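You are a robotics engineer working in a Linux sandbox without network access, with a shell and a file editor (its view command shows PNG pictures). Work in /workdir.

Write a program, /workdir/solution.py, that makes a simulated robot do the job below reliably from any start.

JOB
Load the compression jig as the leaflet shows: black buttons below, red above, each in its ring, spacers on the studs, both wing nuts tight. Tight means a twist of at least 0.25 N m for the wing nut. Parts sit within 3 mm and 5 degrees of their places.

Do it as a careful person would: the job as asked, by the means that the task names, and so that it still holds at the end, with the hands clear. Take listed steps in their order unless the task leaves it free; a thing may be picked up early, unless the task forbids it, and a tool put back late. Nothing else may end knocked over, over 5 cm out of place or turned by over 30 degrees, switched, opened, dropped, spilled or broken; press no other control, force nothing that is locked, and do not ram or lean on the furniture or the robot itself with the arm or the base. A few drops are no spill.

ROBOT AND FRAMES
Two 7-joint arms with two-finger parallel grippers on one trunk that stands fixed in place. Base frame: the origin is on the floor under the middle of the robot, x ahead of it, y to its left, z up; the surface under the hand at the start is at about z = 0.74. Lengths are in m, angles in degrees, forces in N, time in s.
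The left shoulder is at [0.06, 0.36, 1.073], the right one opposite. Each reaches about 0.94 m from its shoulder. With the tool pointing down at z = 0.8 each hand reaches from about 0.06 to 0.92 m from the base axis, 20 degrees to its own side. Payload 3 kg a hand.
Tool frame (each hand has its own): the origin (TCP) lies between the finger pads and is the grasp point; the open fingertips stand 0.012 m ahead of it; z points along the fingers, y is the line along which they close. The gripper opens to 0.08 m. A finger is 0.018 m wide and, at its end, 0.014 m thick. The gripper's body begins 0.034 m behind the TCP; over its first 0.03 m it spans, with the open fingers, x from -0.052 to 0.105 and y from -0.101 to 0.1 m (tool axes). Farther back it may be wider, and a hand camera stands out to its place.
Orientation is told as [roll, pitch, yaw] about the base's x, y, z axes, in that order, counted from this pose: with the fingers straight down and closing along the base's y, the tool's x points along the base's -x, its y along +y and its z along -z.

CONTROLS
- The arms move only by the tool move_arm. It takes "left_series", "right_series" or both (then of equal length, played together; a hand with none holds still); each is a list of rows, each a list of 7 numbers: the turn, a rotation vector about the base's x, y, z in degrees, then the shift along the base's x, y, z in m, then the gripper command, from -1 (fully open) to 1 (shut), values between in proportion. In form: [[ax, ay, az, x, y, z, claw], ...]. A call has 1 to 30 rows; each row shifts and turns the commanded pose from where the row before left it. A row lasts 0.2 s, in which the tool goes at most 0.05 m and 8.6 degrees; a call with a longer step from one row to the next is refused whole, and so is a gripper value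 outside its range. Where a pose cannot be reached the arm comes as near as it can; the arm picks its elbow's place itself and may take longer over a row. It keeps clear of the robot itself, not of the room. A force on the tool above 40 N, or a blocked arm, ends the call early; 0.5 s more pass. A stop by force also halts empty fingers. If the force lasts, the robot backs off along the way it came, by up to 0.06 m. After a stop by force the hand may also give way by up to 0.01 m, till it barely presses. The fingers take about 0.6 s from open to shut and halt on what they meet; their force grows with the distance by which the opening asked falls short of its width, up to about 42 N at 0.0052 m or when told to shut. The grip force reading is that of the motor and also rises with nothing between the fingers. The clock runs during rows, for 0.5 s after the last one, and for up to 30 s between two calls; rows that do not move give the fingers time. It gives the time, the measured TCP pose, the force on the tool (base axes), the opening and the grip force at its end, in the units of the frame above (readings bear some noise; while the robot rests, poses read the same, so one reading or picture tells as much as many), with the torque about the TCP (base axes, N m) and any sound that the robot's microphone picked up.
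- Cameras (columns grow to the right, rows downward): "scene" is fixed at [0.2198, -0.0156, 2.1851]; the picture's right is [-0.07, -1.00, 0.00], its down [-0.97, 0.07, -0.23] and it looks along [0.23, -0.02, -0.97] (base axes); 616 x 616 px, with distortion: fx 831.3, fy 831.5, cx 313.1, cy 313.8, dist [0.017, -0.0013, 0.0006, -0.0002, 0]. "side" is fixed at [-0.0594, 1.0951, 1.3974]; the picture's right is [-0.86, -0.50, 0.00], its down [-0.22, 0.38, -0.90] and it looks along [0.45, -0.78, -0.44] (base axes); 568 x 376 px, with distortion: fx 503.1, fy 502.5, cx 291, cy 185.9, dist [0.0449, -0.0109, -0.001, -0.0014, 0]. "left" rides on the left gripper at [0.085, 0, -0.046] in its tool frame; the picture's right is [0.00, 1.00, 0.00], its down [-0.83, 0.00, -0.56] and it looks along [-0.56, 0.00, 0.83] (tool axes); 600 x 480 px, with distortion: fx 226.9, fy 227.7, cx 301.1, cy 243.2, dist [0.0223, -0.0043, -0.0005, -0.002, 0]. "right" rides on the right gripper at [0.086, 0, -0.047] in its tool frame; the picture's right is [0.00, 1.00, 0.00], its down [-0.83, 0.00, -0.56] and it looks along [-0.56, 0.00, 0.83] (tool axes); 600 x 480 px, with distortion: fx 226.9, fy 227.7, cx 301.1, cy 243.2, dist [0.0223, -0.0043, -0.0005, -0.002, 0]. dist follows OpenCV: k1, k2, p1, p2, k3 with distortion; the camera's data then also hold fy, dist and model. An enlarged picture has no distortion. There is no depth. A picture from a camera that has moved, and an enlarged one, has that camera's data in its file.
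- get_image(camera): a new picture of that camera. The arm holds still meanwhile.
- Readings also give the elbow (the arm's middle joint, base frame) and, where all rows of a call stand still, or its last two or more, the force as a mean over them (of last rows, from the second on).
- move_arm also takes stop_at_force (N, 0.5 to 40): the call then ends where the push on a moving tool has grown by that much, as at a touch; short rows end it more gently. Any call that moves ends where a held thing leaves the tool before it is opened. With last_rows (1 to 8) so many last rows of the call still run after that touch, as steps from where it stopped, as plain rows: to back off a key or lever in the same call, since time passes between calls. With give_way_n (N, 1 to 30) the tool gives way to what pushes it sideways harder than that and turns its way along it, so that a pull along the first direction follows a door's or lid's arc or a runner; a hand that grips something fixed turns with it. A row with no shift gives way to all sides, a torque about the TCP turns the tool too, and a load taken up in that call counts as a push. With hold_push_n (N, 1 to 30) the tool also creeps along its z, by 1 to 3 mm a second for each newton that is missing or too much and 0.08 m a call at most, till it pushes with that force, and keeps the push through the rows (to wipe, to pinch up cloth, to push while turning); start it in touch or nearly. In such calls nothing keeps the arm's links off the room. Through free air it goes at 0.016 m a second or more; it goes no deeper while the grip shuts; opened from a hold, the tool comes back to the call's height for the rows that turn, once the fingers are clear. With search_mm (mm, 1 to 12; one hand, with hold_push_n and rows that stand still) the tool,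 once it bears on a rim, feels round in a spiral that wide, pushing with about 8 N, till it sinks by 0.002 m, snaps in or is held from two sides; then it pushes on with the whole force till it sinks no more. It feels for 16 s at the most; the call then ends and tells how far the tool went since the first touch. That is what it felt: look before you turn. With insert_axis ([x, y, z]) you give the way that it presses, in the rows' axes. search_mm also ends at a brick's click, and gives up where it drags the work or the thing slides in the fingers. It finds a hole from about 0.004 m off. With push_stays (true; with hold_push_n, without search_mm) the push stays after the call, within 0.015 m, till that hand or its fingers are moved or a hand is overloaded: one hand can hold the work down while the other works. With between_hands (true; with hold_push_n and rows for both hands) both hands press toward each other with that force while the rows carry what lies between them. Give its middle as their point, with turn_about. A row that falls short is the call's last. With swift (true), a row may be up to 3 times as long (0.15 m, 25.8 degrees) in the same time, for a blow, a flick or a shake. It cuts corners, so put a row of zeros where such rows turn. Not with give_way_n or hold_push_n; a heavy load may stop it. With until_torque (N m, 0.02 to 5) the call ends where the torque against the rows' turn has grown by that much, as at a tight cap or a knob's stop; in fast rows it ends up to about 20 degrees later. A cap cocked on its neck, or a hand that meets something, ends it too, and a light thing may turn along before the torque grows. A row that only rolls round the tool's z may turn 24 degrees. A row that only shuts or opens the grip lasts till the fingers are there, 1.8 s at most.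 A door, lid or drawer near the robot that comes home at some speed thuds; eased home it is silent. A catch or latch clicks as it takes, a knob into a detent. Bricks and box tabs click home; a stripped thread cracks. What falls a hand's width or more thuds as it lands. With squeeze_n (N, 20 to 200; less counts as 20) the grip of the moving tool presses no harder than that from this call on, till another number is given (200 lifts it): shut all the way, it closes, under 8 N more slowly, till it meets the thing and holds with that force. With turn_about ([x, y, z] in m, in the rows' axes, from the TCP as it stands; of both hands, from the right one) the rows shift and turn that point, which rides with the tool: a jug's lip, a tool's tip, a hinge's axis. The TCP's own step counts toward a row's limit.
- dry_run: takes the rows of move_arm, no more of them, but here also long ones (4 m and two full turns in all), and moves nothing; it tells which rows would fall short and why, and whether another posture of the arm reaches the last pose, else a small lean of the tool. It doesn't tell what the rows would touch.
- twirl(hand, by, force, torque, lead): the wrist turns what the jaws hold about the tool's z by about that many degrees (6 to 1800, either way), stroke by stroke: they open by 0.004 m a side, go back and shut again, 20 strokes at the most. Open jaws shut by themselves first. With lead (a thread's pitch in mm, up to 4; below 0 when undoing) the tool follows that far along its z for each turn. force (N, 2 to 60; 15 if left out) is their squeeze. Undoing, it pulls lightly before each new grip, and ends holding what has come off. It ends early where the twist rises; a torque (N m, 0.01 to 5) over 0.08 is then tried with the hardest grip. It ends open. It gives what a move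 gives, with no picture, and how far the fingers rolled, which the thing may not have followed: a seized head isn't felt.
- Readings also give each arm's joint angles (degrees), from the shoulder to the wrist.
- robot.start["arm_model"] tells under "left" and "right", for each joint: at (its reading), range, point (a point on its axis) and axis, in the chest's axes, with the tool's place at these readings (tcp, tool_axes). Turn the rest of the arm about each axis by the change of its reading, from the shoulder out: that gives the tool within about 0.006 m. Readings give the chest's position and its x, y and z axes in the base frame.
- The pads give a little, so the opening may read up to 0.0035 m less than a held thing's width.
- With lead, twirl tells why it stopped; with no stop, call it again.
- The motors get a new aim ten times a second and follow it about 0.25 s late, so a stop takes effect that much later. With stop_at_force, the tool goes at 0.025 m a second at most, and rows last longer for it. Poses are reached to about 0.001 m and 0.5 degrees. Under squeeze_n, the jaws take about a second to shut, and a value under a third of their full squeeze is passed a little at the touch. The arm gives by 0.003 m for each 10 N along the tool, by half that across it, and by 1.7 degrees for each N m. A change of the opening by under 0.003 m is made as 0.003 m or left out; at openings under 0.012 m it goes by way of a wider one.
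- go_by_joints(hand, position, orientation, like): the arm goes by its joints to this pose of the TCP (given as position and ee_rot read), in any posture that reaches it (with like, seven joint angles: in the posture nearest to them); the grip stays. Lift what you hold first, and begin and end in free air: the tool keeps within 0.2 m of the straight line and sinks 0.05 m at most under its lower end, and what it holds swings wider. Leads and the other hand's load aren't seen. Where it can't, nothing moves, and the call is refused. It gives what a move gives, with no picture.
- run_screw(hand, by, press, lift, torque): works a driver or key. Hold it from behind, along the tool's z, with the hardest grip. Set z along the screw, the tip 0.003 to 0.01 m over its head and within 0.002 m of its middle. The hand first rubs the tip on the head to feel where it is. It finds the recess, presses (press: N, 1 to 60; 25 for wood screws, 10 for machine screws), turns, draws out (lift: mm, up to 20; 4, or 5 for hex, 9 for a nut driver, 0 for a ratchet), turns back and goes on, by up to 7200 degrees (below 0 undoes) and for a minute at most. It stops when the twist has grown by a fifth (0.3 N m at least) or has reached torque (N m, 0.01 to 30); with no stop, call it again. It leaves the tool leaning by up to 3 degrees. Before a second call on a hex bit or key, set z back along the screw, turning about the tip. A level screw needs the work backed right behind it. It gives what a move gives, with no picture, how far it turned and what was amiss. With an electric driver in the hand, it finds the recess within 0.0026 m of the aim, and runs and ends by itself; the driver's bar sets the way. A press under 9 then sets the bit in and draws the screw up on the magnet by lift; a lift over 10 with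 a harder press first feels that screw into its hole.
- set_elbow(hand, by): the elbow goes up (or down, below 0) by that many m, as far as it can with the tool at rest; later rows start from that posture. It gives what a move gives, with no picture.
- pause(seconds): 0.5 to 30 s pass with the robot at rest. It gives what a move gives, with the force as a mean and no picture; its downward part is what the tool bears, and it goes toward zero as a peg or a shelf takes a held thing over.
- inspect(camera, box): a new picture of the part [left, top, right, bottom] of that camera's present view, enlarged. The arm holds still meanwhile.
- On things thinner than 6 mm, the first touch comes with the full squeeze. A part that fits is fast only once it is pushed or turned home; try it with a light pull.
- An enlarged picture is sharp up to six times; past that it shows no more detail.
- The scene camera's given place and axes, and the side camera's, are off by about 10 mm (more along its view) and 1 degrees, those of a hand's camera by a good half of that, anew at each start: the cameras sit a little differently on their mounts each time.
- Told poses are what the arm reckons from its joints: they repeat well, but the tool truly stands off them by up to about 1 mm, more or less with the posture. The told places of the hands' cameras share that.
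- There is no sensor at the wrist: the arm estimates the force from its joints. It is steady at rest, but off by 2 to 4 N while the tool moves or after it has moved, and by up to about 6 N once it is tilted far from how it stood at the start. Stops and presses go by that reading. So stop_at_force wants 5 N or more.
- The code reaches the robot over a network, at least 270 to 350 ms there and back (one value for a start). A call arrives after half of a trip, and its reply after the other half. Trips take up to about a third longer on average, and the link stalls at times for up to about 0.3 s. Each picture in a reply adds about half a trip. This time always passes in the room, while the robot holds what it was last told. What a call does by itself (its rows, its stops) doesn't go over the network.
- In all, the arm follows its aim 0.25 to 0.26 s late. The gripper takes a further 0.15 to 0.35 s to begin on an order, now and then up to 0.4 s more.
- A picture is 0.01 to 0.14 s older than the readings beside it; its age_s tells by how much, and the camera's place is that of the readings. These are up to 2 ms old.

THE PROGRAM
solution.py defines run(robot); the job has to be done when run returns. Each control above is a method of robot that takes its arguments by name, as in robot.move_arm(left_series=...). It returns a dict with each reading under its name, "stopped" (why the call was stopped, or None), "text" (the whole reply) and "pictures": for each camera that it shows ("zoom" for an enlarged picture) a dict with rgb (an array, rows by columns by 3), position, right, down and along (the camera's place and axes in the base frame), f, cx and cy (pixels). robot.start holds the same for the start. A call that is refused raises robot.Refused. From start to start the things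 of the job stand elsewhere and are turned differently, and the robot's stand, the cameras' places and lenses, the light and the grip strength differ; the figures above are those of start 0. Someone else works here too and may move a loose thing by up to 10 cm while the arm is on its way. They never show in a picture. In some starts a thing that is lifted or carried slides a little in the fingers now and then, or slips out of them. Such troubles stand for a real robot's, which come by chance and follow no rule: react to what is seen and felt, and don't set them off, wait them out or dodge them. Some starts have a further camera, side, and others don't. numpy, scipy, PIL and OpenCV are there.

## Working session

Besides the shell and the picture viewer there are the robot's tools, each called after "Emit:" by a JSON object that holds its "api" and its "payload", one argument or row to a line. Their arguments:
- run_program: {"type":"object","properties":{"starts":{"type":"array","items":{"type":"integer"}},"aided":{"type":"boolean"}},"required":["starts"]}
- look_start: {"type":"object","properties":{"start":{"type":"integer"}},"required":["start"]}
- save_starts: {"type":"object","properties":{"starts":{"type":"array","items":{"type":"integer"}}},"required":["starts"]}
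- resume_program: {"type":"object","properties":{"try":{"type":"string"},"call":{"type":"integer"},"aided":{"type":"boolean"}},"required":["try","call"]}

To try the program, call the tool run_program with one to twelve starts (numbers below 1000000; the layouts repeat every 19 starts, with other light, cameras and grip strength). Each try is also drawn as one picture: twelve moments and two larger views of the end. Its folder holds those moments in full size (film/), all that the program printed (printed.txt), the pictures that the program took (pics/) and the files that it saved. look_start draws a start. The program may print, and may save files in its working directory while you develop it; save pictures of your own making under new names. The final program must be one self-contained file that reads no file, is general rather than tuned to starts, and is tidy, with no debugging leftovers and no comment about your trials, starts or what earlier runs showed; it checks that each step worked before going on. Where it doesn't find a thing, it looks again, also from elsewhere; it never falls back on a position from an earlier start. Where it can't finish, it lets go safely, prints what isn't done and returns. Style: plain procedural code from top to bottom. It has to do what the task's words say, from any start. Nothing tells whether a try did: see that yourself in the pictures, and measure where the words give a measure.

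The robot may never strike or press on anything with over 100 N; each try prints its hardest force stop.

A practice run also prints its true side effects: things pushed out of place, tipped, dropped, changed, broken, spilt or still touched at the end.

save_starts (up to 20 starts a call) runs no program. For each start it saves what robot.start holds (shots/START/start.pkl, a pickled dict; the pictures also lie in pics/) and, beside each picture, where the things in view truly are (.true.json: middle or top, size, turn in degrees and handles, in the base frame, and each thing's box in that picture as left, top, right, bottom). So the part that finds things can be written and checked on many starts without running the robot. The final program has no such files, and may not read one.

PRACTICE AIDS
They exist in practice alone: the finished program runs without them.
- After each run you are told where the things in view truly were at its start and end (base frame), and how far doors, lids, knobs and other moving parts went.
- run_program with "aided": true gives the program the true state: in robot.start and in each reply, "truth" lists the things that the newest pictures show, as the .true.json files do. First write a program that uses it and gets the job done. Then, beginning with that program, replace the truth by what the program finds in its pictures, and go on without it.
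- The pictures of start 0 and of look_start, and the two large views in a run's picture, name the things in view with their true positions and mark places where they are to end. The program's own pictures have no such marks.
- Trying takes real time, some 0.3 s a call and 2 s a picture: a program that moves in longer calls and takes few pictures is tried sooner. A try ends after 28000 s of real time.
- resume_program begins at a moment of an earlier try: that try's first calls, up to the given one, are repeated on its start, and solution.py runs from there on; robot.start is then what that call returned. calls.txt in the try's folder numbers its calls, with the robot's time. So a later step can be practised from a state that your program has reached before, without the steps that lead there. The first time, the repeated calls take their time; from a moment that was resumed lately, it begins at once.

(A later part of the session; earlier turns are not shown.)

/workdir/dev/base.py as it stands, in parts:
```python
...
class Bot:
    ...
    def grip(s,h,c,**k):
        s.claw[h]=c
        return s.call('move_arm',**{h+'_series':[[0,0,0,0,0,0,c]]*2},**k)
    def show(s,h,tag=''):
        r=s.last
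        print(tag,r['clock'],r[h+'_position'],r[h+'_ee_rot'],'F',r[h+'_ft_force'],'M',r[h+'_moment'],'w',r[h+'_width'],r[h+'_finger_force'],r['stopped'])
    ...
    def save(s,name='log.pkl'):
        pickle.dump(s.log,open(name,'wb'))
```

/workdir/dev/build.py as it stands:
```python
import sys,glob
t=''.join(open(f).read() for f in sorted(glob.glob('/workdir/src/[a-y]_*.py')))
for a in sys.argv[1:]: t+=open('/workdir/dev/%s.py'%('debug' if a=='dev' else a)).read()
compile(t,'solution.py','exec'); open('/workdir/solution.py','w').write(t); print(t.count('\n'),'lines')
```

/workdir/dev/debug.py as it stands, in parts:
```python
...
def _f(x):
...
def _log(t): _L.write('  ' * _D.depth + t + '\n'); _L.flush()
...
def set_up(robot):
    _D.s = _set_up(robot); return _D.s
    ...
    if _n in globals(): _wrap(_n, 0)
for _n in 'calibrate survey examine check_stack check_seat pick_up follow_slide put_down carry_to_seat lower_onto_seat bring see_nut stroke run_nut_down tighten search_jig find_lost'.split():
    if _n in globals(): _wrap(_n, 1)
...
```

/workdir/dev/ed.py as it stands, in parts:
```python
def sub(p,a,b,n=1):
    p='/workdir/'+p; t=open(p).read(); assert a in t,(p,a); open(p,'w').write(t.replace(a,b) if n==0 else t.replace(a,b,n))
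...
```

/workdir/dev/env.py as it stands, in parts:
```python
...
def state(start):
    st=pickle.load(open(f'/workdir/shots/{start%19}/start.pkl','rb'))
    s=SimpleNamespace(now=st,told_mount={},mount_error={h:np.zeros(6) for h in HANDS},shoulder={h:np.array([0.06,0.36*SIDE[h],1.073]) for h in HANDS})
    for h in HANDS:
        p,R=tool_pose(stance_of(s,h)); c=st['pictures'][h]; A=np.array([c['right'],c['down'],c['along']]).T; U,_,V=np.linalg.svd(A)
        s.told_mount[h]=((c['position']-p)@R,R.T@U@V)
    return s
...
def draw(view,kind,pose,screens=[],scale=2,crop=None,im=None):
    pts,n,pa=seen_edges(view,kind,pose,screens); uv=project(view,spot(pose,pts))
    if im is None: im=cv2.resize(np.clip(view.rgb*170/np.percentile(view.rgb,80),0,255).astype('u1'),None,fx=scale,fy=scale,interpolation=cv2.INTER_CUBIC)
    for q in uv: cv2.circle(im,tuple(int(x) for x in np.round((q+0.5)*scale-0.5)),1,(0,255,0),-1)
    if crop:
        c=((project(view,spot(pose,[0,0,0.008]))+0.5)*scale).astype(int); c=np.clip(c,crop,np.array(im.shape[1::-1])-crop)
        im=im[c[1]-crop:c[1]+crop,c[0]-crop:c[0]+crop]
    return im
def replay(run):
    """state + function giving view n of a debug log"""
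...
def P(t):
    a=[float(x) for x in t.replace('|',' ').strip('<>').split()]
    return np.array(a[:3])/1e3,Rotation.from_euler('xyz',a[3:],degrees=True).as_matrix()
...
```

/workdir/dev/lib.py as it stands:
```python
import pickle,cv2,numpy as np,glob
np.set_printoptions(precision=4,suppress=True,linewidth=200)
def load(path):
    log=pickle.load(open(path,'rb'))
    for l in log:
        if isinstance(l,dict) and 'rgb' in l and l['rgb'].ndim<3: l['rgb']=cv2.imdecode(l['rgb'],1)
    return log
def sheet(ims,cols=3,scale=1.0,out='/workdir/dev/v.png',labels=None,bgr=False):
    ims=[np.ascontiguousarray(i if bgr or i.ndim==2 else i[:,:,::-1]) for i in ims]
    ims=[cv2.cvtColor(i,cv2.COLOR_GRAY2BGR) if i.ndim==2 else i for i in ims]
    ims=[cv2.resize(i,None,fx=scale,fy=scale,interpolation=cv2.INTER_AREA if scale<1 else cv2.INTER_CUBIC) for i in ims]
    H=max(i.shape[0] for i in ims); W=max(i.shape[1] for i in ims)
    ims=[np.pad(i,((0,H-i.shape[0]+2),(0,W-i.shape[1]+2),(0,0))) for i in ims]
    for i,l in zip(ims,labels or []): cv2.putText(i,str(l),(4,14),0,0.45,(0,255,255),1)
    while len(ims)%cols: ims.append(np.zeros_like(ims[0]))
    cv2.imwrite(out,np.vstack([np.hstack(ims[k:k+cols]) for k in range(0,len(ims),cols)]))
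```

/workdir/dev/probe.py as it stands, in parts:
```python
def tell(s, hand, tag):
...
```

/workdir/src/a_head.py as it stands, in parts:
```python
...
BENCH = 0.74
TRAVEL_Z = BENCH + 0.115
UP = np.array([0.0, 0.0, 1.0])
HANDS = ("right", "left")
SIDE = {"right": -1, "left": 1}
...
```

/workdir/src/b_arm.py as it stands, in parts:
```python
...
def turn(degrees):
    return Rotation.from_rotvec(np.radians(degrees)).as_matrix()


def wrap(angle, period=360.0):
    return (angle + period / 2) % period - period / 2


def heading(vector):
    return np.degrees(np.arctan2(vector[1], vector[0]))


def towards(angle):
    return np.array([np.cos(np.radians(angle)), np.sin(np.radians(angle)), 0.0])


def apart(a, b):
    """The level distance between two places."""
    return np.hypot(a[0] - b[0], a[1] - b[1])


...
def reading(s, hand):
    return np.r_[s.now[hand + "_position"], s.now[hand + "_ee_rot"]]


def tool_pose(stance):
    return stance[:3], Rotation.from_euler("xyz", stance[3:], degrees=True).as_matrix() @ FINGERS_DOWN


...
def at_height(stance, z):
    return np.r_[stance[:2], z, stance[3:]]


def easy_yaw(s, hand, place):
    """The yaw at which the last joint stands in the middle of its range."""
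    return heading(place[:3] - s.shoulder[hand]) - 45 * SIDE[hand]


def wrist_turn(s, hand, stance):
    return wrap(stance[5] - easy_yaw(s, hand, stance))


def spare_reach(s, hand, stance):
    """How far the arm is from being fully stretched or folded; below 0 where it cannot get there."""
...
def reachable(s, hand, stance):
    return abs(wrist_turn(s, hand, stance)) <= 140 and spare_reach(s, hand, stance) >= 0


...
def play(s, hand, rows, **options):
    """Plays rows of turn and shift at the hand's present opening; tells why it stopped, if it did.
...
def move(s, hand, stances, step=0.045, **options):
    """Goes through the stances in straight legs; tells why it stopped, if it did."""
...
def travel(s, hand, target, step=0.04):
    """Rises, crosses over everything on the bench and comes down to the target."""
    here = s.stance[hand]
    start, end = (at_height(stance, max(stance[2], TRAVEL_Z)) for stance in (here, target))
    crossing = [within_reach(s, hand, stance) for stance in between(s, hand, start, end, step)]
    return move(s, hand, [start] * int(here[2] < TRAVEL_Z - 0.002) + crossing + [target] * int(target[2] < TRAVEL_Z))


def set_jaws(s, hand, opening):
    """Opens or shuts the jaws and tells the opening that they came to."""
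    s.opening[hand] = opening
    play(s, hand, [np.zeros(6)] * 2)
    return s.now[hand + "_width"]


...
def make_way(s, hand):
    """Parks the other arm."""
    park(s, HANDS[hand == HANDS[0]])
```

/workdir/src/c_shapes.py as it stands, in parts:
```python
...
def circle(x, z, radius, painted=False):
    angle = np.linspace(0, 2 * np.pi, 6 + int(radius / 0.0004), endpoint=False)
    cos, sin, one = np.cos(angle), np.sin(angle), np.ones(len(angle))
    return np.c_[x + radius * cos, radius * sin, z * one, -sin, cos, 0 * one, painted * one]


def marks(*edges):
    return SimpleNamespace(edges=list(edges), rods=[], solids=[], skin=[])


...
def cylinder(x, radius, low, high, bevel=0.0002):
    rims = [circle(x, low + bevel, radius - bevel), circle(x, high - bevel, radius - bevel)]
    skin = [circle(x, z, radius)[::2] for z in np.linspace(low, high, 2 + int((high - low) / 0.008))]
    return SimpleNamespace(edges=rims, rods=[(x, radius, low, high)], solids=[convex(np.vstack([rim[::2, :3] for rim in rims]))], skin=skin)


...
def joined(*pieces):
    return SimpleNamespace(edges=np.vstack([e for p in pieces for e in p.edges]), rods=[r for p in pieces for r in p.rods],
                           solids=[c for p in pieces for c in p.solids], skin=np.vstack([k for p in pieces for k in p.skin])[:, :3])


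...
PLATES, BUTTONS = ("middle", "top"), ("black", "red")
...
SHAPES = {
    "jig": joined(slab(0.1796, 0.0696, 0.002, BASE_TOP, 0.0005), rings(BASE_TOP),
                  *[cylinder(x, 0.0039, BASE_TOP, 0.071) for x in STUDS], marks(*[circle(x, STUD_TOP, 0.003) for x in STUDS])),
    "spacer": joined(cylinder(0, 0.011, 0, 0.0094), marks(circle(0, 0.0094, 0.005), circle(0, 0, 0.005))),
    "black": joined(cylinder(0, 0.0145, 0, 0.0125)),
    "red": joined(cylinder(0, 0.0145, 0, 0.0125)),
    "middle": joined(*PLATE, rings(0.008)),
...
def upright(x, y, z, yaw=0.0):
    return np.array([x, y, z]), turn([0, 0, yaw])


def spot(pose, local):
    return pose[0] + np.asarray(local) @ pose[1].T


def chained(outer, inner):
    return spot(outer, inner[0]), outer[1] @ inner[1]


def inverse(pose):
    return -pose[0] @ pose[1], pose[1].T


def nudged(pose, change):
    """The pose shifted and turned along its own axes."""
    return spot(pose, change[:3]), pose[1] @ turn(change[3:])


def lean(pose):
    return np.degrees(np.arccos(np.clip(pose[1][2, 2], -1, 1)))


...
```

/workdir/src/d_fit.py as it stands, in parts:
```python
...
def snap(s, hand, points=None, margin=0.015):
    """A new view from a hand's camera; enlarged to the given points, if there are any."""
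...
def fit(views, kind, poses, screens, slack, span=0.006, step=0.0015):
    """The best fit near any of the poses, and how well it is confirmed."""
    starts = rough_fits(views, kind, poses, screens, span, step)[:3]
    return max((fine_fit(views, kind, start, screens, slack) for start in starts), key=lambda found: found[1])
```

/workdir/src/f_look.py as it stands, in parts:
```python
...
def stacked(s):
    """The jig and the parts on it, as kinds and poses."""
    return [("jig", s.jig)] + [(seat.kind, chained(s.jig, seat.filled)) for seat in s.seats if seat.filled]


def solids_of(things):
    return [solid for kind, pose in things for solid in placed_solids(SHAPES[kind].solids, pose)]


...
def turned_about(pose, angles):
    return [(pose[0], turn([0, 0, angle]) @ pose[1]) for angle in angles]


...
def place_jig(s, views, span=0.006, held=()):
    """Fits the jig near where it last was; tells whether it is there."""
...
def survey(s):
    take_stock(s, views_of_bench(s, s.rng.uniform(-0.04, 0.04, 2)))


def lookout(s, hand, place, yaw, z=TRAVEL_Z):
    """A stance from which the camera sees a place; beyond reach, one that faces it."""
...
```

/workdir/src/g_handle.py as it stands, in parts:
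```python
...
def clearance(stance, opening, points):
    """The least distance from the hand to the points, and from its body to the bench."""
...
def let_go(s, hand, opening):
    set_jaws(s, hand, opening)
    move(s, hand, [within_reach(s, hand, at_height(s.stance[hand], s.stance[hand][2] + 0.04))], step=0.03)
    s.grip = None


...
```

```bash
cd /workdir && n=$(grep -n "^bring  top" runs/016_start1/log.txt | head -1 | cut -d: -f1); sed -n "$n,+75p" runs/016_start1/log.txt | grep -vE "colour_ag|best_grip|-> (examine|follow)" | sed -E 's/ (top<[^>]*>|seat\([^)]*\))//g; s/STOP([0-9]+) the force on the tool changed by as much as w/STOP/' | cut -c1-175 | head -48
```

```text
bring   @256
  pick_up   @256
    move r [450.0 -600.0 1050.0|0.0 0.0 13.4] -> None off 0.2 0.2 -0.4|0.3
    move l [840.2 188.9 855.0|0.0 0.0 -106.4] -> None off 0.1 0.2 0.4|0.1
    examine  left  @258
      fit (v85) top -> (<845.5 188.4 754.1|-0.0 0.0 73.8> 0.782) vs truth [ 1.5 -0.6  0.1] tilt 0 yaw -106.0
    move l [845.5 188.4 788.1|4.0 0.0 -106.2] -> None off -0.0 0.1 -0.1|0.3
    move l [845.5 188.4 763.1|4.0 0.0 -106.2] stop_at_force=10-> None off 0.1 0.3 -0.1|0.3 at [845.4 188.1 763.2|3.9 0.0 -105.9] w59.8 F[-1.5, 2.7, 2.8] M0.03
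    set_jaws  left 0 -> 0.048 at [845.2 188.1 763.1|3.7 0.0 -105.9] w48.0 F[-1.9, 2.1, 1.3] M-0.01
    fit (v86) top -> (<846.6 187.9 754.3|3.7 0.0 -106.1> 0.794) vs truth [0.4 0.  0.3] tilt 0 yaw -106.0
    seen_hold-> (<0.0 0.7 8.8|179.8 -0.1 -180.0> 0.794)
  -> pick_up grip(left [845.5 188.4 763.1|4.0 0.0 -106.2] hold <-0.0 0.0 9.0|180.0 0.0 180.0>)
  carry_to_seat  grip(left [845.5 188.4 763.1|4.0 0.0 -106.2] hold <-0.0 0.0 9.0|180.0 0.0 180.0>)  @263
    move l [643.6 112.8 855.0|0.0 0.0 -1.2] -> None off -0.0 0.1 0.0|0.3
    follow_slide  grip(left [845.5 188.4 763.1|4.0 0.0 -106.2] hold <-0.0 0.0 9.0|180.0 0.0 180.0>)  @264
      fit (v87) top -> (<644.0 111.6 846.1|-0.2 0.1 -1.5> 0.819) vs truth [ 1.  -1.4  0.1] tilt 3 yaw -2.0
      seen_hold-> (<-0.4 -1.2 8.9|179.8 -0.1 -179.8> 0.819)
    fit (v88) jig -> (<643.8 38.4 740.0|0.0 0.0 179.9> 0.514) vs truth [1.8 0.4 0.5] tilt 0 yaw -1.0
  -> carry_to_seat [643.3 40.3 800.1|0.0 0.0 0.1]
  lower_onto_seat  grip(left [845.5 188.4 763.1|4.0 0.0 -106.2] hold <-0.5 -1.9 9.1|180.0 0.0 -179.8>) [643.3 40.3 800.1|0.0 0.0 0.1]  @266
    move l [643.3 40.3 826.1|0.0 0.0 0.1] -> None off 0.0 0.3 -0.2|0.3
    move l [643.3 40.3 799.6|0.0 0.0 0.1] stop_at_force=8-> STOP off -0.2 0.3 -20.4|0.4 at [643.5 40.0 820.0|0.0 -0.4 0.0] w48.0 F[-1.1, 0.7, -4.2] M0.05
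    search-> STOP2 it sank and bears again, or is held from two  at [641.3 40.6 810.5|-0.3 -1.7 0.5] w47.8 F[0.4, 1.6, 0.0] M0.07
    move l [641.3 40.3 799.6|0.0 0.0 0.1] stop_at_force=8-> STOP off 0.0 -0.5 -10.9|1.6 at [641.3 40.8 810.5|-0.5 -1.6 0.5] w47.8 F[0.0, 1.8, -1.6] M0.08
    search-> STOP2 it sank and bears again, or is held from two  at [641.2 41.1 810.5|-0.7 -1.7 0.9] w47.8 F[1.0, 1.1, -4.6] M0.05
    move l [641.3 40.6 799.6|0.0 0.0 0.1] stop_at_force=8-> STOP off -0.0 -0.3 -10.9|1.5 at [641.3 40.9 810.5|-0.8 -1.5 0.7] w47.8 F[-0.9, 2.2, -2.7] M0.06
    search-> None at [643.3 40.9 810.4|-1.2 -2.4 0.4] w47.8 F[5.1, 0.1, 2.4] M0.13
  -> lower_onto_seat False
  put_down  grip(left [845.5 188.4 763.1|4.0 0.0 -106.2] hold <-0.5 -1.9 9.1|180.0 0.0 -179.8>)  @273
    stance_at_bare_place  grip(left [845.5 188.4 763.1|4.0 0.0 -106.2] hold <-0.5 -1.9 9.1|180.0 0.0 -179.8>) -> [560.0 -140.0 753.0|0.0 0.0 -10.0]
    move l [560.0 -140.0 765.0|0.0 0.0 -10.0] -> None off 2.1 0.4 3.0|0.2
    move l [560.0 -140.0 753.0|0.0 0.0 -10.0] stop_at_force=8-> None off 0.5 0.2 -0.5|0.6 at [559.5 -140.2 753.5|0.0 0.6 -9.8] w47.8 F[-1.7, 1.2, -0.9] M0.18
    set_jaws  left 0.068 -> 0.0678 at [560.0 -140.0 753.0|0.2 0.1 -9.8] w67.8 F[-0.5, 3.0, 2.2] M0.02
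    move l [559.9 -140.0 793.1|0.0 0.1 -9.9] step=0.03-> None off -0.5 -0.4 -0.0|0.2
  -> put_down True
-> bring False
bring   @277
  pick_up   @277
    move l [560.0 -142.0 855.0|0.0 0.0 -10.1] -> None off -0.1 0.3 -0.1|0.3
    examine  left  @278
      fit (v89) top -> (<559.8 -141.1 740.1|-0.0 -0.0 -9.7> 0.833) vs truth [ 0.8 -1.1  0.1] tilt 0 yaw -10.0
    move l [559.8 -141.1 779.0|-0.0 0.0 -9.7] -> None off -0.5 0.3 0.0|0.3
    move l [559.8 -141.1 754.0|-0.0 0.0 -9.7] stop_at_force=10-> None off 0.2 -0.0 0.4|0.2 at [559.6 -141.1 753.6|-0.2 0.2 -9.8] w59.8 F[-1.1, 1.3, 0.7] M0.14
    set_jaws  left 0 -> 0.0478 at [559.4 -141.1 753.4|0.0 -0.2 -9.8] w47.8 F[-2.3, 2.6, 3.2] M-0.01
    fit (v90) top -> (<560.4 -142.1 740.1|-0.0 0.2 -9.7> 0.913) vs truth [ 1.4 -1.1  0.1] tilt 0 yaw -10.0
    seen_hold-> (<-0.9 -0.8 13.7|180.0 -0.1 180.0> 0.913)
  -> pick_up grip(left [559.8 -141.1 754.0|-0.0 0.0 -9.7] hold <-0.0 0.0 13.9|180.0 0.0 180.0>)
  carry_to_seat  grip(left [559.8 -141.1 754.0|-0.0 0.0 -9.7] hold <-0.0 0.0 13.9|180.0 0.0 180.0>)  @283
```

```bash
cd /workdir && grep -n "STOP" runs/016_start3/log.txt | grep -v "changed by as much" | grep -v "spin" | cut -c1-260 | head -8; grep -n "STOP" runs/016_start3/log.txt | grep "changed by" | sed -E 's/STOP([0-9]+) the force on the tool changed by as much as w/STOP/' | cut -c1-190 | head -24
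```

```text
101:    search-> STOP2 it sank and bears again, or is held from two  at [438.5 -20.4 779.0|-0.2 -0.5 85.0] w20.8 F[0.0, -0.3, 1.9] M0.25
904:    search-> STOP2 it sank and bears again, or is held from two  at [504.9 -9.3 799.8|0.0 -0.1 10.3] w47.9 F[1.5, 0.9, -2.7] M0.16
100:    move r [440.1 -20.0 782.0|0.0 0.0 85.3] stop_at_force=8-> STOP off -0.2 -0.4 -43.0|0.2 at [440.3 -19.6 825.0|0.0 0.0 85.1] w20.8 F[0.4, 0.7, 0.1] M0.07
184:    move l [560.0 -100.0 753.9|0.0 -6.0 -127.6] stop_at_force=8-> STOP off 0.2 0.0 -1.5|0.3 at [559.8 -100.0 755.4|0.1 -5.7 -127.5] w26.7 F[0.4, -0.3, 1.5] M0.0
246:    move r [504.3 -8.7 771.1|0.0 -4.9 25.4] stop_at_force=8-> STOP off -0.1 0.4 -1.9|0.3 at [504.4 -9.1 773.0|-0.1 -5.2 25.3] w26.6 F[-0.2, -0.6, 1.2] M0.19
292:    move r [470.7 -14.2 771.5|0.0 0.0 10.4] stop_at_force=8-> STOP off -0.7 0.1 -0.3|0.1 at [471.4 -14.3 771.8|0.0 -0.1 10.4] w26.7 F[0.5, 0.3, 0.0] M0.1
342:    move r [539.0 -1.9 771.0|-0.0 -2.6 40.4] stop_at_force=8-> STOP off 0.1 0.1 -1.3|0.2 at [538.9 -2.0 772.3|0.0 -2.7 40.2] w26.8 F[0.7, 0.0, 0.5] M0.28
396:    move r [505.1 -8.1 779.0|-0.0 -0.0 10.2] stop_at_force=8-> STOP off -0.3 -0.5 -0.4|0.1 at [505.4 -7.6 779.4|0.1 -0.1 10.3] w47.9 F[1.6, -1.3, -3.0] M0.35
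555:    move l [560.0 -100.0 753.9|0.0 -6.0 -67.6] stop_at_force=8-> STOP off 0.2 0.2 -0.6|0.1 at [559.8 -100.2 754.5|0.1 -6.1 -67.5] w26.7 F[-0.7, -1.6, 2.4] M0.14
668:    move r [360.0 -80.0 753.6|0.0 -4.0 8.0] stop_at_force=8-> STOP off -0.2 0.5 -0.9|0.3 at [360.2 -80.5 754.5|-0.1 -4.0 7.7] w26.6 F[1.0, -0.4, 1.3] M0.21 DRIFT -48 [15.8, 25.3, 16.8, 1
753:    move r [560.0 -100.0 753.9|0.0 -6.0 72.5] stop_at_force=8-> STOP off -0.3 0.3 -1.0|0.1 at [560.3 -100.3 754.9|0.0 -6.1 72.4] w26.7 F[1.8, -0.2, 0.2] M0.4
784:    move r [560.0 -100.0 753.9|0.0 -6.0 72.5] stop_at_force=8-> STOP off -0.3 -0.1 -1.0|0.2 at [560.3 -99.9 754.9|0.1 -6.2 72.4] w26.7 F[0.4, 1.1, -0.5] M0.16
815:    move r [560.0 -100.0 753.9|0.0 -6.0 72.5] stop_at_force=8-> STOP off 0.0 0.1 -1.0|0.3 at [560.0 -100.1 754.9|0.1 -6.1 72.2] w26.8 F[1.0, 0.6, -0.7] M0.36
903:    move r [506.0 -7.7 799.5|0.0 -0.0 10.4] stop_at_force=8-> STOP off -0.6 0.3 -22.1|0.3 at [506.6 -8.0 821.6|-0.3 -0.1 10.4] w47.9 F[1.0, 0.9, -5.7] M0.11
943:    move r [439.6 -20.9 812.5|0.0 -0.0 -169.5] stop_at_force=8-> STOP off 0.7 -0.0 -7.3|0.2 at [438.9 -20.9 819.8|0.0 0.2 -169.6] w17.2 F[1.0, 0.1, 0.7] M0.28 DRIFT -38 [-20.4, 39.9, 58.
1101:    move r [569.8 3.5 812.3|-0.0 0.4 175.2] stop_at_force=8-> STOP off -0.8 -0.2 -7.0|0.3 at [570.6 3.7 819.3|0.0 0.3 174.9] w17.0 F[1.3, 1.2, 1.0] M0.26
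```

```bash
cd /workdir && cat > dev/show.sh <<'EOF'
#!/bin/bash
# show.sh RUN FROM TO : compact log excerpt
sed -n "$2,$3p" /workdir/runs/$1/log.txt | grep -vE "colour_ag|best_grip|-> (examine|follow|pick_up)" | sed -E 's/ ((top|middle|spacer|black|red|nut)<[^>]*>|seat\([^)]*\))//g; s/STOP([0-9]+) the force on the tool changed by as much as w/STOP/; s/grip\((l|r)[a-z]* \[[^]]*\]/grip(\1/; s/-0\.0/0/g; s/ 0\.0/ 0/g; s/\|0\.0/|0/g; s/-> None off.*\|0\.[0-4]$//; s/^ +//' | cut -c1-${4:-150}
EOF
chmod +x dev/show.sh; dev/show.sh 016_start3 80 100; echo; dev/show.sh 016_start3 884 903
```

```text
fit (v16) spacer -> (<688.3 56.9 740.0|0 0 0> 0.783) vs truth [ 0.3 -0.1 -0.3] tilt 0 yaw 95.0
move r [688.3 56.9 779.0|0 0 75.0] 
move r [688.3 56.9 754.0|0 0 75.0] stop_at_force=10-> None off 0 0.1 0|0.1 at [688.3 56.8 754.0|0 -0.1 75.1] w33.5 F[1.3, 0.2, 0.8] M0.39
set_jaws  right 0 -> 0208 at [688.3 56.8 754.1|0 -0.1 75.1] w20.8 F[1.2, 0.3, 0.9] M0.4
fit (v17) spacer -> (<688.3 56.9 740.0|0 1.0 75.0> 0.822) vs truth [ 0.3 -0.1 -0.3] tilt 0 yaw 94.0
seen_hold-> (<0.0 0.1 14.0|180.0 -1.0 -180.0> 0.822)
carry_to_seat  grip(r hold <0 0 14.0|180.0 0 180.0>)  @37
move r [438.6 -20.6 855.0|0 0 85.4] 
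follow_slide  grip(r hold <0 0 14.0|180.0 0 180.0>)  @38
fit (v18) spacer -> (<438.6 -20.7 840.4|-0.1 -0.8 85.4> 0.845) vs truth [0.5 0.2 0.1] tilt 0 yaw 104.0
seen_hold-> (<0 -0.1 14.6|180.0 0.8 180.0> 0.845)
fit (v19) jig -> (<505.5 -8.1 740.0|0 0 10.3> 0.828) vs truth [ 0.5 -0.1  0.5] tilt 0 yaw 10.0
-> carry_to_seat [440.1 -20.0 782.5|0 0 85.3]
lower_onto_seat  grip(r hold <0 0 14.0|180.0 0 180.0>) [440.1 -20.0 782.5|0 0 85.3]  @40
move r [440.1 -20.0 831.0|0 0 85.3] 
move r [440.1 -20.0 782.0|0 0 85.3] stop_at_force=8-> STOP off -0.2 -0.4 -43.0|0.2 at [440.3 -19.6 825.0|0 0 85.1] w20.8 F[0.4, 0.7, 0.1] M0.07

move r [627.8 185.2 788.1|0 0 91.0] 
move r [627.8 185.2 763.1|0 0 91.0] stop_at_force=10-> None off 0 -0.1 0|0.2 at [627.8 185.3 763.1|0.2 0.1 90.9] w60.0 F[0.5, 0.5, 1.0] M0.28
set_jaws  right 0 -> 0479 at [627.6 185.5 763.1|-0.3 0.2 90.9] w47.9 F[0.3, 0.8, 0.9] M0.2
fit (v108) top -> (<628.1 185.3 753.9|-0.1 0.1 91.1> 0.913) vs truth [ 0.1  0.3 -0.1] tilt 0 yaw -89.0
seen_hold-> (<0 -0.3 9.1|180.0 0 179.8> 0.913)
carry_to_seat  grip(r hold <0.0 0 9.0|-180.0 0 -180.0>)  @325
move r [519.6 -81.5 855.0|0 0 10.5] 
follow_slide  grip(r hold <0.0 0 9.0|-180.0 0 -180.0>)  @326
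fit (v109) top -> (<519.8 -81.8 846.5|0.1 -0.3 10.5> 0.931) vs truth [0.8 0.2 0.5] tilt 1 yaw -169.0
seen_hold-> (<-0.2 -0.2 8.6|-180.0 0.2 179.9> 0.931)
fit (v110) jig -> (<506.0 -7.7 740.0|0 0 10.4> 0.69) vs truth [1.  0.3 0.5] tilt 0 yaw 10.0
-> carry_to_seat [506.0 -7.7 800.0|0 0 10.4]
lower_onto_seat  grip(r hold <0.0 0 9.0|-180.0 0 -180.0>) [506.0 -7.7 800.0|0 0 10.4]  @328
move r [506.0 -7.7 826.0|0 0 10.4] 
move r [506.0 -7.7 799.5|0 0 10.4] stop_at_force=8-> STOP off -0.6 0.3 -22.1|0.3 at [506.6 -8.0 821.6|-0.3 -0.1 10.4] w47.9 F[1.0, 0.9, -5.7] M0.11
```

```bash
cd /workdir && grep -h "spin" runs/016_start3/log.txt | grep STOP | sed -E 's/.*STOP[0-9]* //; s/ at .*//' | sort | uniq -c; cat > dev/t7.py <<'EOF'
exec(open('/workdir/dev/env.py').read())
for run in ('016_start1','016_start3'):
    L=pickle.load(open(f'/workdir/runs/{run}/log.pkl','rb')); s=state(0); rows=[]
    for l in L:
        h=l['hand']; s.now=l['read']; st=reading(s,h); q=np.array(s.now[h+'_joint angles'])
        d=wrap(SIDE[h]*wrist_turn(s,h,st)-45-q[6]); rows.append((round(apart(st,s.shoulder[h])*20)/20,d,q[2],q[6],h,*st[:2]))
    for r in sorted(set(x[0] for x in rows)):
        a=np.array([x[1:4] for x in rows if x[0]==r]); print(run[-1],r,len(a),'drift %.0f..%.0f q3 %.0f..%.0f q7 %.0f..%.0f'%tuple(np.c_[a.min(0),a.max(0)].ravel()))
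EOF
python3 dev/t7.py; grep -h -m3 DRIFT runs/016_start3/log.txt | cut -c1-200; python3 - <<'EOF'
import pickle
st=pickle.load(open('/workdir/shots/0/start.pkl','rb'))
print({h:st['arm_model'][h]['range'] for h in ('left','right')})
EOF
```

```text
     28 the torque grew by the amount asked
1 0.4 2 drift 3..4 q3 2..6 q7 10..11
1 0.45 1 drift 1..1 q3 5..5 q7 12..12
1 0.5 1 drift 1..1 q3 7..7 q7 19..19
1 0.55 2 drift 9..13 q3 -19..-12 q7 -57..-53
1 0.6 37 drift -29..17 q3 -12..44 q7 -130..59
1 0.65 43 drift -35..20 q3 -38..71 q7 -148..72
1 0.7 33 drift -22..16 q3 -30..48 q7 -144..78
1 0.75 56 drift -16..14 q3 -30..41 q7 -78..84
1 0.8 11 drift -16..9 q3 -22..45 q7 -99..47
1 0.85 1 drift -11..-11 q3 5..5 q7 -163..-163
3 0.35 4 drift -36..26 q3 -25..47 q7 -75..-6
3 0.4 4 drift -38..4 q3 5..57 q7 -32..10
3 0.45 3 drift -24..18 q3 -24..18 q7 -62..-22
3 0.5 45 drift -35..25 q3 -54..65 q7 -179..36
3 0.55 71 drift -32..22 q3 -48..56 q7 -137..94
3 0.6 78 drift -20..21 q3 -37..39 q7 -147..91
3 0.65 13 drift -0..32 q3 -55..11 q7 -152..27
3 0.7 6 drift 6..11 q3 -20..-10 q7 -46..-31
3 0.75 6 drift -19..10 q3 -21..41 q7 -30..-10
3 0.8 2 drift -13..-12 q3 36..39 q7 -35..-34
    move r [376.2 -159.4 754.0|-0.0 0.0 75.0] stop_at_force=10-> None off -0.1 0.1 0.2|0.2 at [376.3 -159.5 753.8|-0.2 -0.1 74.9] w41.0 F[-1.1, -0.3, 1.5] M0.12 DRIFT -36 [8.4, 22.2, 13.4, 153.6, -48.
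    move r [559.6 -100.3 779.0|0.0 0.0 82.4] -> None off 0.5 -0.4 -0.6|0.1 DRIFT -30 [-12.8, 40.7, 38.1, 120.0, -45.3, 34.6, -24.9]
    move r [559.6 -100.3 754.0|0.0 0.0 82.4] stop_at_force=10-> None off 0.0 -0.6 0.3|0.1 at [559.6 -99.7 753.7|0.0 0.1 82.5] w40.9 F[0.1, -0.1, 0.2] M0.17 DRIFT -32 [-10.4, 43.9, 35.1, 118.4, -47.7, 
{'left': [[-164.0, 164.0], [-99.0, 99.0], [-164.0, 164.0], [6.0, 174.0], [-164.0, 164.0], [-33.0, 179.0], [-209.0, 119.0]], 'right': [[-164.0, 164.0], [-99.0, 99.0], [-164.0, 164.0], [6.0, 174.0], [-164.0, 164.0], [-33.0, 179.0], [-209.0, 119.0]]}
```

```bash
cd /workdir && cat > dev/t7.py <<'EOF'
exec(open('/workdir/dev/env.py').read())
import re
def go(run,bev):
    for k in BUTTONS: SHAPES[k]=joined(cylinder(0,0.0145,0,0.0125,bev))
    SHAPES['spacer']=joined(cylinder(0, 0.011, 0, 0.0094,bev), marks(circle(0, 0.0094, 0.005), circle(0, 0, 0.005)))
    s,L,view=replay(run); T=open(f'/workdir/runs/{run}/log.txt').read().split('\n'); out={}
    for i,t in enumerate(T):
        if t.strip().startswith('follow_slide'):
            hold=P(re.search(r'hold (<[^>]*>)',t).group(1)); m=re.search(r'fit \(v(\d+)\) (\w+)',T[i+1]); n,kind=int(m.group(1)),m.group(2)
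            if kind in PLATES or kind=='nut' or lean((0,hold[1]@np.diag([1,-1,-1])))>1: continue
            v=view(n); tool=chained(v.told,inverse(s.told_mount[v.hand])); pose=chained(tool,hold); r=[]
            for tl,sl in (((0,),0.3),((0,-6,6),3)):
                g=[nudged(pose,[0,0,z,0,t,0]) for z in np.arange(-0.006,0.003,0.001) for t in tl]
                p,q=fit([v],kind,g,[],[0.0001,0.001,0.003,0.3,sl,0.7],0,0.001); d=chained(inverse(pose),p)
                r+=[d[0][1]*1e3,d[0][2]*1e3,Rotation.from_matrix(d[1]).as_rotvec(degrees=True)[1],q]
            out.setdefault(kind,[]).append(r)
    for k,r in out.items():
        r=np.array(r); print(run[-1],bev,k,len(r),'fixed y %.2f z %.2f t %.1f q %.2f | free y %.2f z %.2f t %.1f q %.2f'%tuple(r.mean(0)),'sd z %.2f t %.1f'%(r[:,1].std(),r[:,6].std()))
for run in ('016_start1','016_start3'):
    for bev in (0.0002,0.0005,0.0008): go(run,bev)
EOF
python3 dev/t7.py
```

```text
1 0.0002 spacer 3 fixed y -0.50 z 0.23 t -0.0 q 0.73 | free y -0.58 z -0.19 t 2.2 q 0.71 sd z 0.23 t 2.6
1 0.0002 black 4 fixed y -0.09 z 1.81 t -0.0 q 0.71 | free y -0.15 z 1.20 t 2.2 q 0.81 sd z 0.16 t 1.6
1 0.0002 red 5 fixed y -0.00 z 0.92 t -0.0 q 0.62 | free y 0.03 z 0.99 t 1.8 q 0.74 sd z 0.38 t 2.5
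1 0.0005 spacer 3 fixed y -0.49 z 0.02 t -0.0 q 0.69 | free y -0.78 z -0.73 t 3.1 q 0.79 sd z 0.22 t 5.1
1 0.0005 black 4 fixed y -0.15 z 1.05 t 0.0 q 0.81 | free y 0.10 z 0.89 t -1.0 q 0.85 sd z 0.20 t 4.3
1 0.0005 red 5 fixed y -0.11 z 1.36 t 0.0 q 0.72 | free y 0.08 z 1.32 t 0.3 q 0.73 sd z 0.40 t 1.8
1 0.0008 spacer 3 fixed y -0.54 z 0.04 t -0.0 q 0.63 | free y -0.42 z 0.66 t -6.2 q 0.67 sd z 0.64 t 0.3
1 0.0008 black 4 fixed y 0.12 z 0.69 t -0.0 q 0.78 | free y 0.16 z 1.04 t -2.7 q 0.90 sd z 0.59 t 0.2
1 0.0008 red 5 fixed y -0.10 z 1.01 t -0.0 q 0.73 | free y -0.02 z 1.36 t -2.5 q 0.87 sd z 0.76 t 0.6
3 0.0002 spacer 5 fixed y -0.21 z -0.25 t 0.0 q 0.83 | free y -0.24 z -0.32 t -0.5 q 0.86 sd z 0.41 t 0.9
3 0.0002 black 5 fixed y 0.06 z 0.03 t -0.0 q 0.72 | free y -0.03 z 0.46 t 2.5 q 0.75 sd z 0.55 t 2.0
3 0.0002 red 9 fixed y 0.07 z 0.77 t -0.0 q 0.65 | free y 0.02 z 0.95 t 2.7 q 0.70 sd z 0.58 t 2.1
3 0.0005 spacer 5 fixed y -0.37 z -0.36 t 0.0 q 0.70 | free y -0.19 z -0.43 t -1.5 q 0.82 sd z 0.55 t 4.0
3 0.0005 black 5 fixed y 0.01 z 0.79 t -0.0 q 0.74 | free y -0.09 z 0.68 t 1.8 q 0.82 sd z 0.91 t 1.7
3 0.0005 red 9 fixed y -0.15 z 1.09 t 0.0 q 0.65 | free y 0.05 z 1.26 t 1.1 q 0.74 sd z 0.21 t 1.4
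3 0.0008 spacer 5 fixed y -0.26 z 0.36 t -0.0 q 0.71 | free y -0.25 z -0.50 t -0.0 q 0.73 sd z 0.46 t 4.5
3 0.0008 black 5 fixed y 0.10 z 0.61 t -0.0 q 0.78 | free y -0.10 z 0.67 t -2.9 q 0.89 sd z 1.30 t 1.1
3 0.0008 red 9 fixed y 0.15 z 1.22 t -0.0 q 0.71 | free y 0.07 z 1.25 t -1.8 q 0.82 sd z 0.39 t 0.7
```

```bash
cd /workdir && grep -A1 "follow_slide  red" runs/016_start3/log.txt | grep fit | head -3 | cut -c1-120;  grep -A1 "examine .* red" runs/016_start3/log.txt | grep fit | head -2 | cut -c1-120; cat > dev/t7.py <<'EOF'
exec(open('/workdir/dev/env.py').read())
import re
s,L,view=replay('016_start3'); T=open('/workdir/runs/016_start3/log.txt').read().split('\n'); ims=[]
for key in ('follow_slide  red','examine  left red','examine  right red'):
  for i,t in enumerate(T):
    if t.strip().startswith(key):
        m=re.search(r'fit \(v(\d+)\) (\w+) -> \((<[^>]*>)',T[i+1]); v=view(int(m.group(1))); p=P(m.group(3))
        if 'follow' in key: p=chained(chained(v.told,inverse(s.told_mount[v.hand])),P(re.search(r'hold (<[^>]*>)',t).group(1)))
        ims.append(draw(v,'red',p,scale=4,crop=260)); break
import PIL.Image as I
I.fromarray(np.hstack(ims)).save('dev/v.png')
EOF
python3 dev/t7.py
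```

```text
      fit (v70) red -> (<504.6 -9.0 843.3|0.0 4.8 -124.6> 0.72) vs truth [0.3 0.6 1.5] tilt 0 yaw -85.0
      fit (v74) red -> (<504.7 -8.9 843.2|0.0 3.8 -124.5> 0.67) vs truth [ 0.5 -0.3  1.5] tilt 0 yaw -86.0
      fit (v78) red -> (<504.5 -8.8 841.7|-0.0 3.7 10.4> 0.728) vs truth [ 0.9 -0.7 -0.1] tilt 0 yaw -161.0
      fit (v68) red -> (<606.0 -163.5 740.0|-0.0 -0.0 -0.0> 0.854) vs truth [-1.  -0.5  0.3] tilt 0 yaw -5.0
      fit (v72) red -> (<559.0 -101.7 740.0|0.0 -0.0 -67.6> 0.852) vs truth [-1.  -0.7  0.3] tilt 0 yaw -28.0
```

View /workdir/dev/v.png

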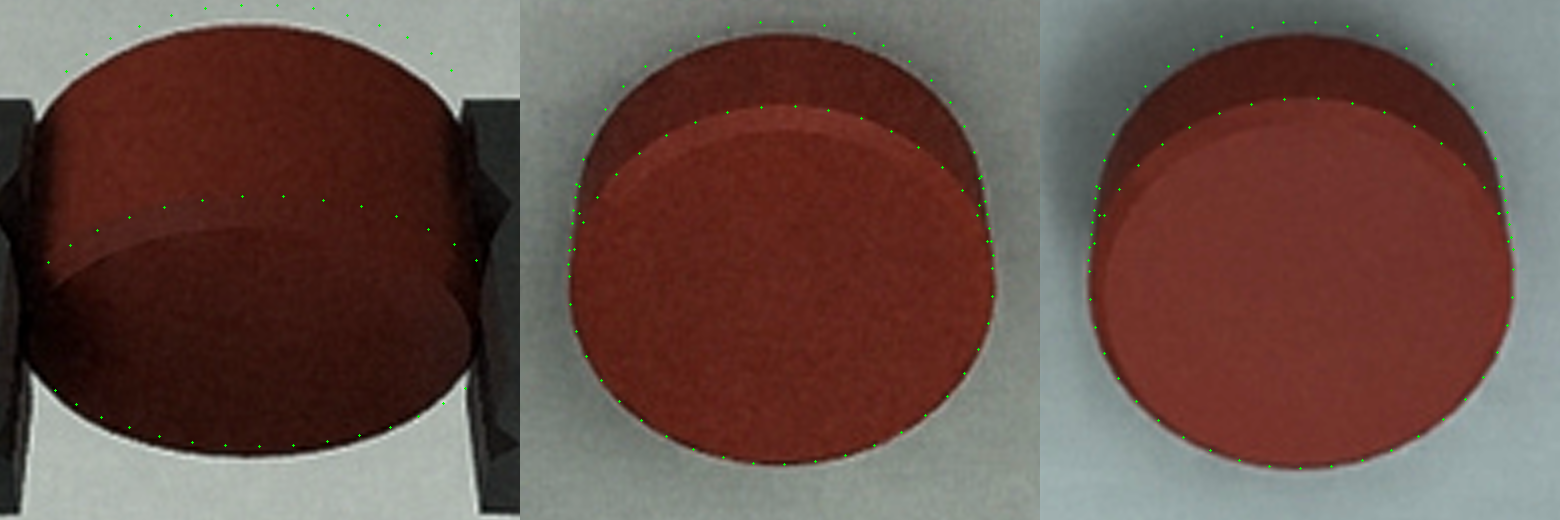

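```bash
cd /workdir && cp -r src src_bak_ctx5 && cat dev/ed.py && cat > src/h_nuts.py <<'EOF'


# ---------------------------------------------------------------- wing nuts
# The jaws take a nut by the flats of its hub, which stand LEAD ahead of the wings. The torque reading
# runs up to 0.3 N m over the true twist while the wrist turns, so TIGHT stands for 0.45 N m or more.

PITCH, LEAD, TIGHT = 0.00125, 22.5, 0.75


def spin(s, hand, axis, by, pace):
    """Turns the tool clockwise about an upright axis, sinking with the thread; tells whether the twist stopped it."""
    count = int(np.ceil(by / pace))
    offset = (s.stance[hand][:3] - axis) * [1, 1, 0]
    path = np.round([turn([0, 0, -angle]) @ offset - offset - UP * PITCH * angle / 360 for angle in np.linspace(0, by, count + 1)], 4)
    return "torque" in (play(s, hand, [np.r_[0, 0, -by / count, shift] for shift in np.diff(path, axis=0)], until_torque=TIGHT) or "")


def start_nut(s, grip):
    here = s.stance[grip.hand]
    spin(s, grip.hand, spot(tool_pose(here), grip.hold[0]), np.clip(wrist_turn(s, grip.hand, here) + 135, 10, 220), 7.5)


def over_nut(s, hand, seat):
    """The stance that has a nut's hub between the jaws, with room for the wrist to turn."""
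    place = spot(s.jig, np.r_[seat.place[:2], max(seat.filled[0][2], seat.place[2] + 0.001) + 0.0145])
    yaw, easy = heading(s.jig[1] @ seat.filled[1][:, 0]) - LEAD, easy_yaw(s, hand, place)
    return np.r_[place, 0, 0, easy + wrap(yaw - easy - 45, 180) + 45]


def nut_hand(s, seat):
    """Chooses the hand for a nut, keeping to the present one where it reaches, and makes way for it."""
    s.hand = max(HANDS, key=lambda hand: min(spare_reach(s, hand, over_nut(s, hand, seat)), 0.002) + 0.001 * (hand == s.hand))
    make_way(s, s.hand)
    return s.hand


def see_nut(s, seat):
    """Looks at the jig and at the nut on a stud; tells whether both were seen."""
    for attempt in range(3):
        if attempt == 2:
            survey(s)
        hand = nut_hand(s, seat)
        stance = over_nut(s, hand, seat)
        travel(s, hand, lookout(s, hand, stance[:3], stance[5] - 90 * (attempt == 1), BENCH + 0.125))
        view = snap(s, hand, spot(s.jig, SHAPES["jig"].skin))
        if not place_jig(s, [view]):
            continue
        guess = chained(s.jig, upright(*seat.place[:2], seat.filled[0][2], heading(seat.filled[1][:, 0])))
        guesses = [nudged(guess, [0, 0, z, 0, 0, angle]) for z in (0, -0.002, 0.002) for angle in range(0, 180, 10)]
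        screens = solids_of([part for part in stacked(s) if part[0] in ("jig", "top")])
        pose, quality = fit([view], "nut", guesses, screens, [0.0002, 0.0002, 0.003, 0.5, 0.5, 6], 0, 0.001)
        if quality > 0.45:
            seat.filled = chained(inverse(s.jig), pose)
            return True
    return False


def stroke(s, seat, by, pace):
    """Turns a nut that has just been seen. Gives how far it went and whether it is tight: the twist
    has stopped the wrist, and the hub has prised the jaws a little apart."""
    hand, stance = s.hand, over_nut(s, s.hand, seat)
    s.opening[hand], turned, tight = 0.032, 0, False
    if not move(s, hand, [at_height(stance, BENCH + 0.105)]) and not move(s, hand, [stance], stop_at_force=10):
        width, wrist = set_jaws(s, hand, 0.0), wrist_turn(s, hand, stance)
        tight = spin(s, hand, stance[:3], min(by, wrist + 140), pace) and s.now[hand + "_width"] > width + 0.0002
        turned = wrist - wrist_turn(s, hand, s.stance[hand])
    let_go(s, hand, 0.032)
    seat.filled = nudged(seat.filled, [0, 0, -PITCH * turned / 360, 0, 0, -turned])
    return turned, tight


def run_nut_down(s, seat):
    """Spins a nut down till it nearly meets the top plate; tells whether it got there."""
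    seat.filled = upright(*seat.place[:2], seat.place[2] + 0.006)
    for _ in range(24):
        if not see_nut(s, seat):
            return False
        if seat.filled[0][2] < seat.place[2] + 0.0012:
            return True
        stroke(s, seat, 180, 20)
    return False


def side_views(s):
    """Low views of the stack's long sides, one at a time, each with the jig's pose as that view has it."""
    for hand, side in product(sorted(HANDS, key=lambda name: name != s.hand), (90, -90)):
        yaw = heading(s.jig[1][:, 0]) + side
        stance = np.r_[s.jig[0] - 0.055 * towards(yaw) + 0.105 * UP, 0, -20, yaw]
        if reachable(s, hand, stance) and reachable(s, hand, at_height(stance, TRAVEL_Z)) and clearance(stance, 0.08, s.clutter) > 0.01:
            make_way(s, hand)
            s.opening[hand] = 0.08
            travel(s, hand, stance)
            view = snap(s, hand, spot(s.jig, SHAPES["jig"].skin), 0.01)
            jig, quality = fit([view], "jig", turned_about(s.jig, (0, -3, 3)), solids_of(stacked(s)[1:]), [0.003, 0.003, 0.001, 0.3, 0.3, 2])
            if quality > 0.4:
                yield view, jig


def measure(s, view, jig, seat, slack, span):
    """A part's pose on the jig as a side view has it, or None where it does not show well."""
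    screens = solids_of([("jig", jig)] + [(other.kind, chained(jig, other.filled)) for other in s.seats if other is not seat])
    start = upright(*seat.place[:2], seat.filled[0][2], heading(seat.filled[1][:, 0]))
    pose, quality = fit([view], seat.kind, [nudged(chained(jig, start), [0, 0, z, 0, 0, 0]) for z in (0, -0.001, 0.001)], screens, slack, span, 0.001)
    return chained(inverse(jig), pose) if quality > 0.45 else None


def tighten(s):
    """Brings both nuts level onto the plate, then tightens them by turns, so that the plate stays level."""
    nuts = [seat for seat in s.seats if seat.kind == "nut"]
    for view, jig in side_views(s):
        poses = [measure(s, view, jig, seat, [0.0002, 0.0002, 0.003, 0.3, 0.3, 4], 0) for seat in nuts]
        if all(poses):
            for seat, pose in zip(nuts, poses):
                seat.filled = pose
            break
    to_go = [360 * (seat.filled[0][2] - seat.place[2] + 0.0004) / PITCH for seat in nuts]
    tight = [False, False]
    for _ in range(24):
        if all(tight):
            return
        k = int(np.argmax(to_go)) if not any(tight) else tight.index(False)
        if not see_nut(s, nuts[k]):
            raise RuntimeError("a wing nut is not seen on its stud")
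        turned, tight[k] = stroke(s, nuts[k], np.clip(to_go[k] + 90, 90, 180), 10)
        to_go[k] -= turned
    raise RuntimeError("the wing nuts did not come tight")
EOF
python3 - <<'EOF'
import sys; sys.path.insert(0,'/workdir/dev')
from ed import *
sub('/workdir/src/c_shapes.py','''    rims = [circle(x, low + bevel, radius - bevel), circle(x, high - bevel, radius - bevel)]
''','''    rims = [circle(x, z, radius - 0.0001) for z in (low + bevel, high - bevel)]
''')
sub('/workdir/src/c_shapes.py','rods=[(x, radius, low, high)]','rods=[(x, radius, low + bevel, high - bevel)]')
sub('/workdir/src/c_shapes.py','''    "black": joined(cylinder(0, 0.0145, 0, 0.0125)),
    "red": joined(cylinder(0, 0.0145, 0, 0.0125)),''','''    "black": joined(cylinder(0, 0.0145, 0, 0.0125, 0.001)),
    "red": joined(cylinder(0, 0.0145, 0, 0.0125, 0.001)),''')
EOF
cat > dev/exp1.py <<'EOF'


_stroke = stroke
def stroke(s, seat, by, pace):
    r = _stroke(s, seat, by, pace)
    tell(s, s.hand, "x%+.0f by %.0f turned %.0f %s" % (seat.place[0] * 1e3, by, *r))
    return r


def run(robot):
    s = set_up(robot)
    for h in HANDS: move(s, h, [at_height(s.stance[h], max(s.stance[h][2], BENCH + 0.125))])
    tell(s, s.hand, "start")
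    tighten(s)
    for view, jig in side_views(s):
        _log("TELL side " + " ".join(_f(measure(s, view, jig, seat, [0.003, 0.003, 0.0002, 0.2, 0.2, 2], 0.005)) for seat in s.seats if seat.kind in (*BUTTONS, *PLATES)))
EOF
sed -i 's/see_nut stroke run_nut_down/see_nut stroke measure run_nut_down/' dev/debug.py
python3 dev/build.py resume probe exp1 dev
```

```text
def sub(p,a,b,n=1):
    p='/workdir/'+p; t=open(p).read(); assert a in t,(p,a); open(p,'w').write(t.replace(a,b) if n==0 else t.replace(a,b,n))
def between(p,a,b,new):
    p='/workdir/'+p; t=open(p).read(); i=t.index(a); j=t.index(b,i) if b else len(t); open(p,'w').write(t[:i]+new+t[j:])
1461 linesTraceback (most recent call last):
  File "<stdin>", line 3, in <module>
  File "/workdir/dev/ed.py", line 2, in sub
    p='/workdir/'+p; t=open(p).read(); assert a in t,(p,a); open(p,'w').write(t.replace(a,b) if n==0 else t.replace(a,b,n))
                       ~~~~^^^
FileNotFoundError: [Errno 2] No such file or directory: '/workdir//workdir/src/c_shapes.py'
```

Emit:
{"api": "resume_program", "payload": {
  "try": "016_start1",
  "call": 509,
  "aided": true
}}

```text
start 1: the program ran to its end; ended at 1236 s after 85 calls; force stops 0; side effects: none; picture: runs/025_start1/film.png
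truly, at the start (base frame, m): compression jig middle [0.642, 0.038, 0.776], turned -1.0 degrees; spacer ring middle [0.768, 0.348, 0.745], turned 55.0 degrees; spacer ring middle [0.685, 0.293, 0.745], turned -141.0 degrees; rubber button middle [0.735, -0.187, 0.746], turned 22.0 degrees; rubber button middle [0.712, -0.131, 0.746], turned 56.0 degrees; rubber button middle [0.724, -0.464, 0.746], turned -52.0 degrees; middle plate middle [0.768, 0.211, 0.758], turned -106.0 degrees; spacer ring middle [0.878, 0.436, 0.745], turned 120.0 degrees; spacer ring middle [0.612, 0.355, 0.745], turned -124.0 degrees; rubber button middle [0.64, -0.278, 0.746], turned -111.0 degrees; rubber button middle [0.768, -0.097, 0.746], turned -54.0 degrees; rubber button middle [0.859, 0.055, 0.746], turned -73.0 degrees; top plate middle [0.844, 0.189, 0.758], turned -106.0 degrees; wing nut middle [0.84, -0.333, 0.75], turned 64.0 degrees; wing nut middle [0.834, -0.106, 0.75], turned -15.0 degrees; plate rest middle [0.806, 0.2, 0.747], turned -106.0 degrees
truly, at the end (base frame, m): compression jig middle [0.644, 0.036, 0.776], turned -2.0 degrees; spacer ring middle [0.711, 0.034, 0.783], turned 38.0 degrees; spacer ring middle [0.711, 0.034, 0.763], turned -144.0 degrees; rubber button middle [0.68, 0.035, 0.764], turned -100.0 degrees; rubber button middle [0.646, 0.037, 0.764], turned 40.0 degrees; rubber button middle [0.611, 0.037, 0.764], turned -84.0 degrees; middle plate middle [0.645, 0.036, 0.774], turned -1.0 degrees; spacer ring middle [0.578, 0.039, 0.783], turned 65.0 degrees; spacer ring middle [0.578, 0.038, 0.763], turned -126.0 degrees; rubber button middle [0.61, 0.037, 0.784], turned 159.0 degrees; rubber button middle [0.646, 0.035, 0.784], turned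 -101.0 degrees; rubber button middle [0.68, 0.035, 0.784], turned -150.0 degrees; top plate middle [0.644, 0.035, 0.794], turned -2.0 degrees; wing nut middle [0.577, 0.038, 0.809], turned -103.0 degrees; wing nut middle [0.711, 0.034, 0.809], turned -178.0 degrees; plate rest middle [0.806, 0.2, 0.747], turned -106.0 degrees
```

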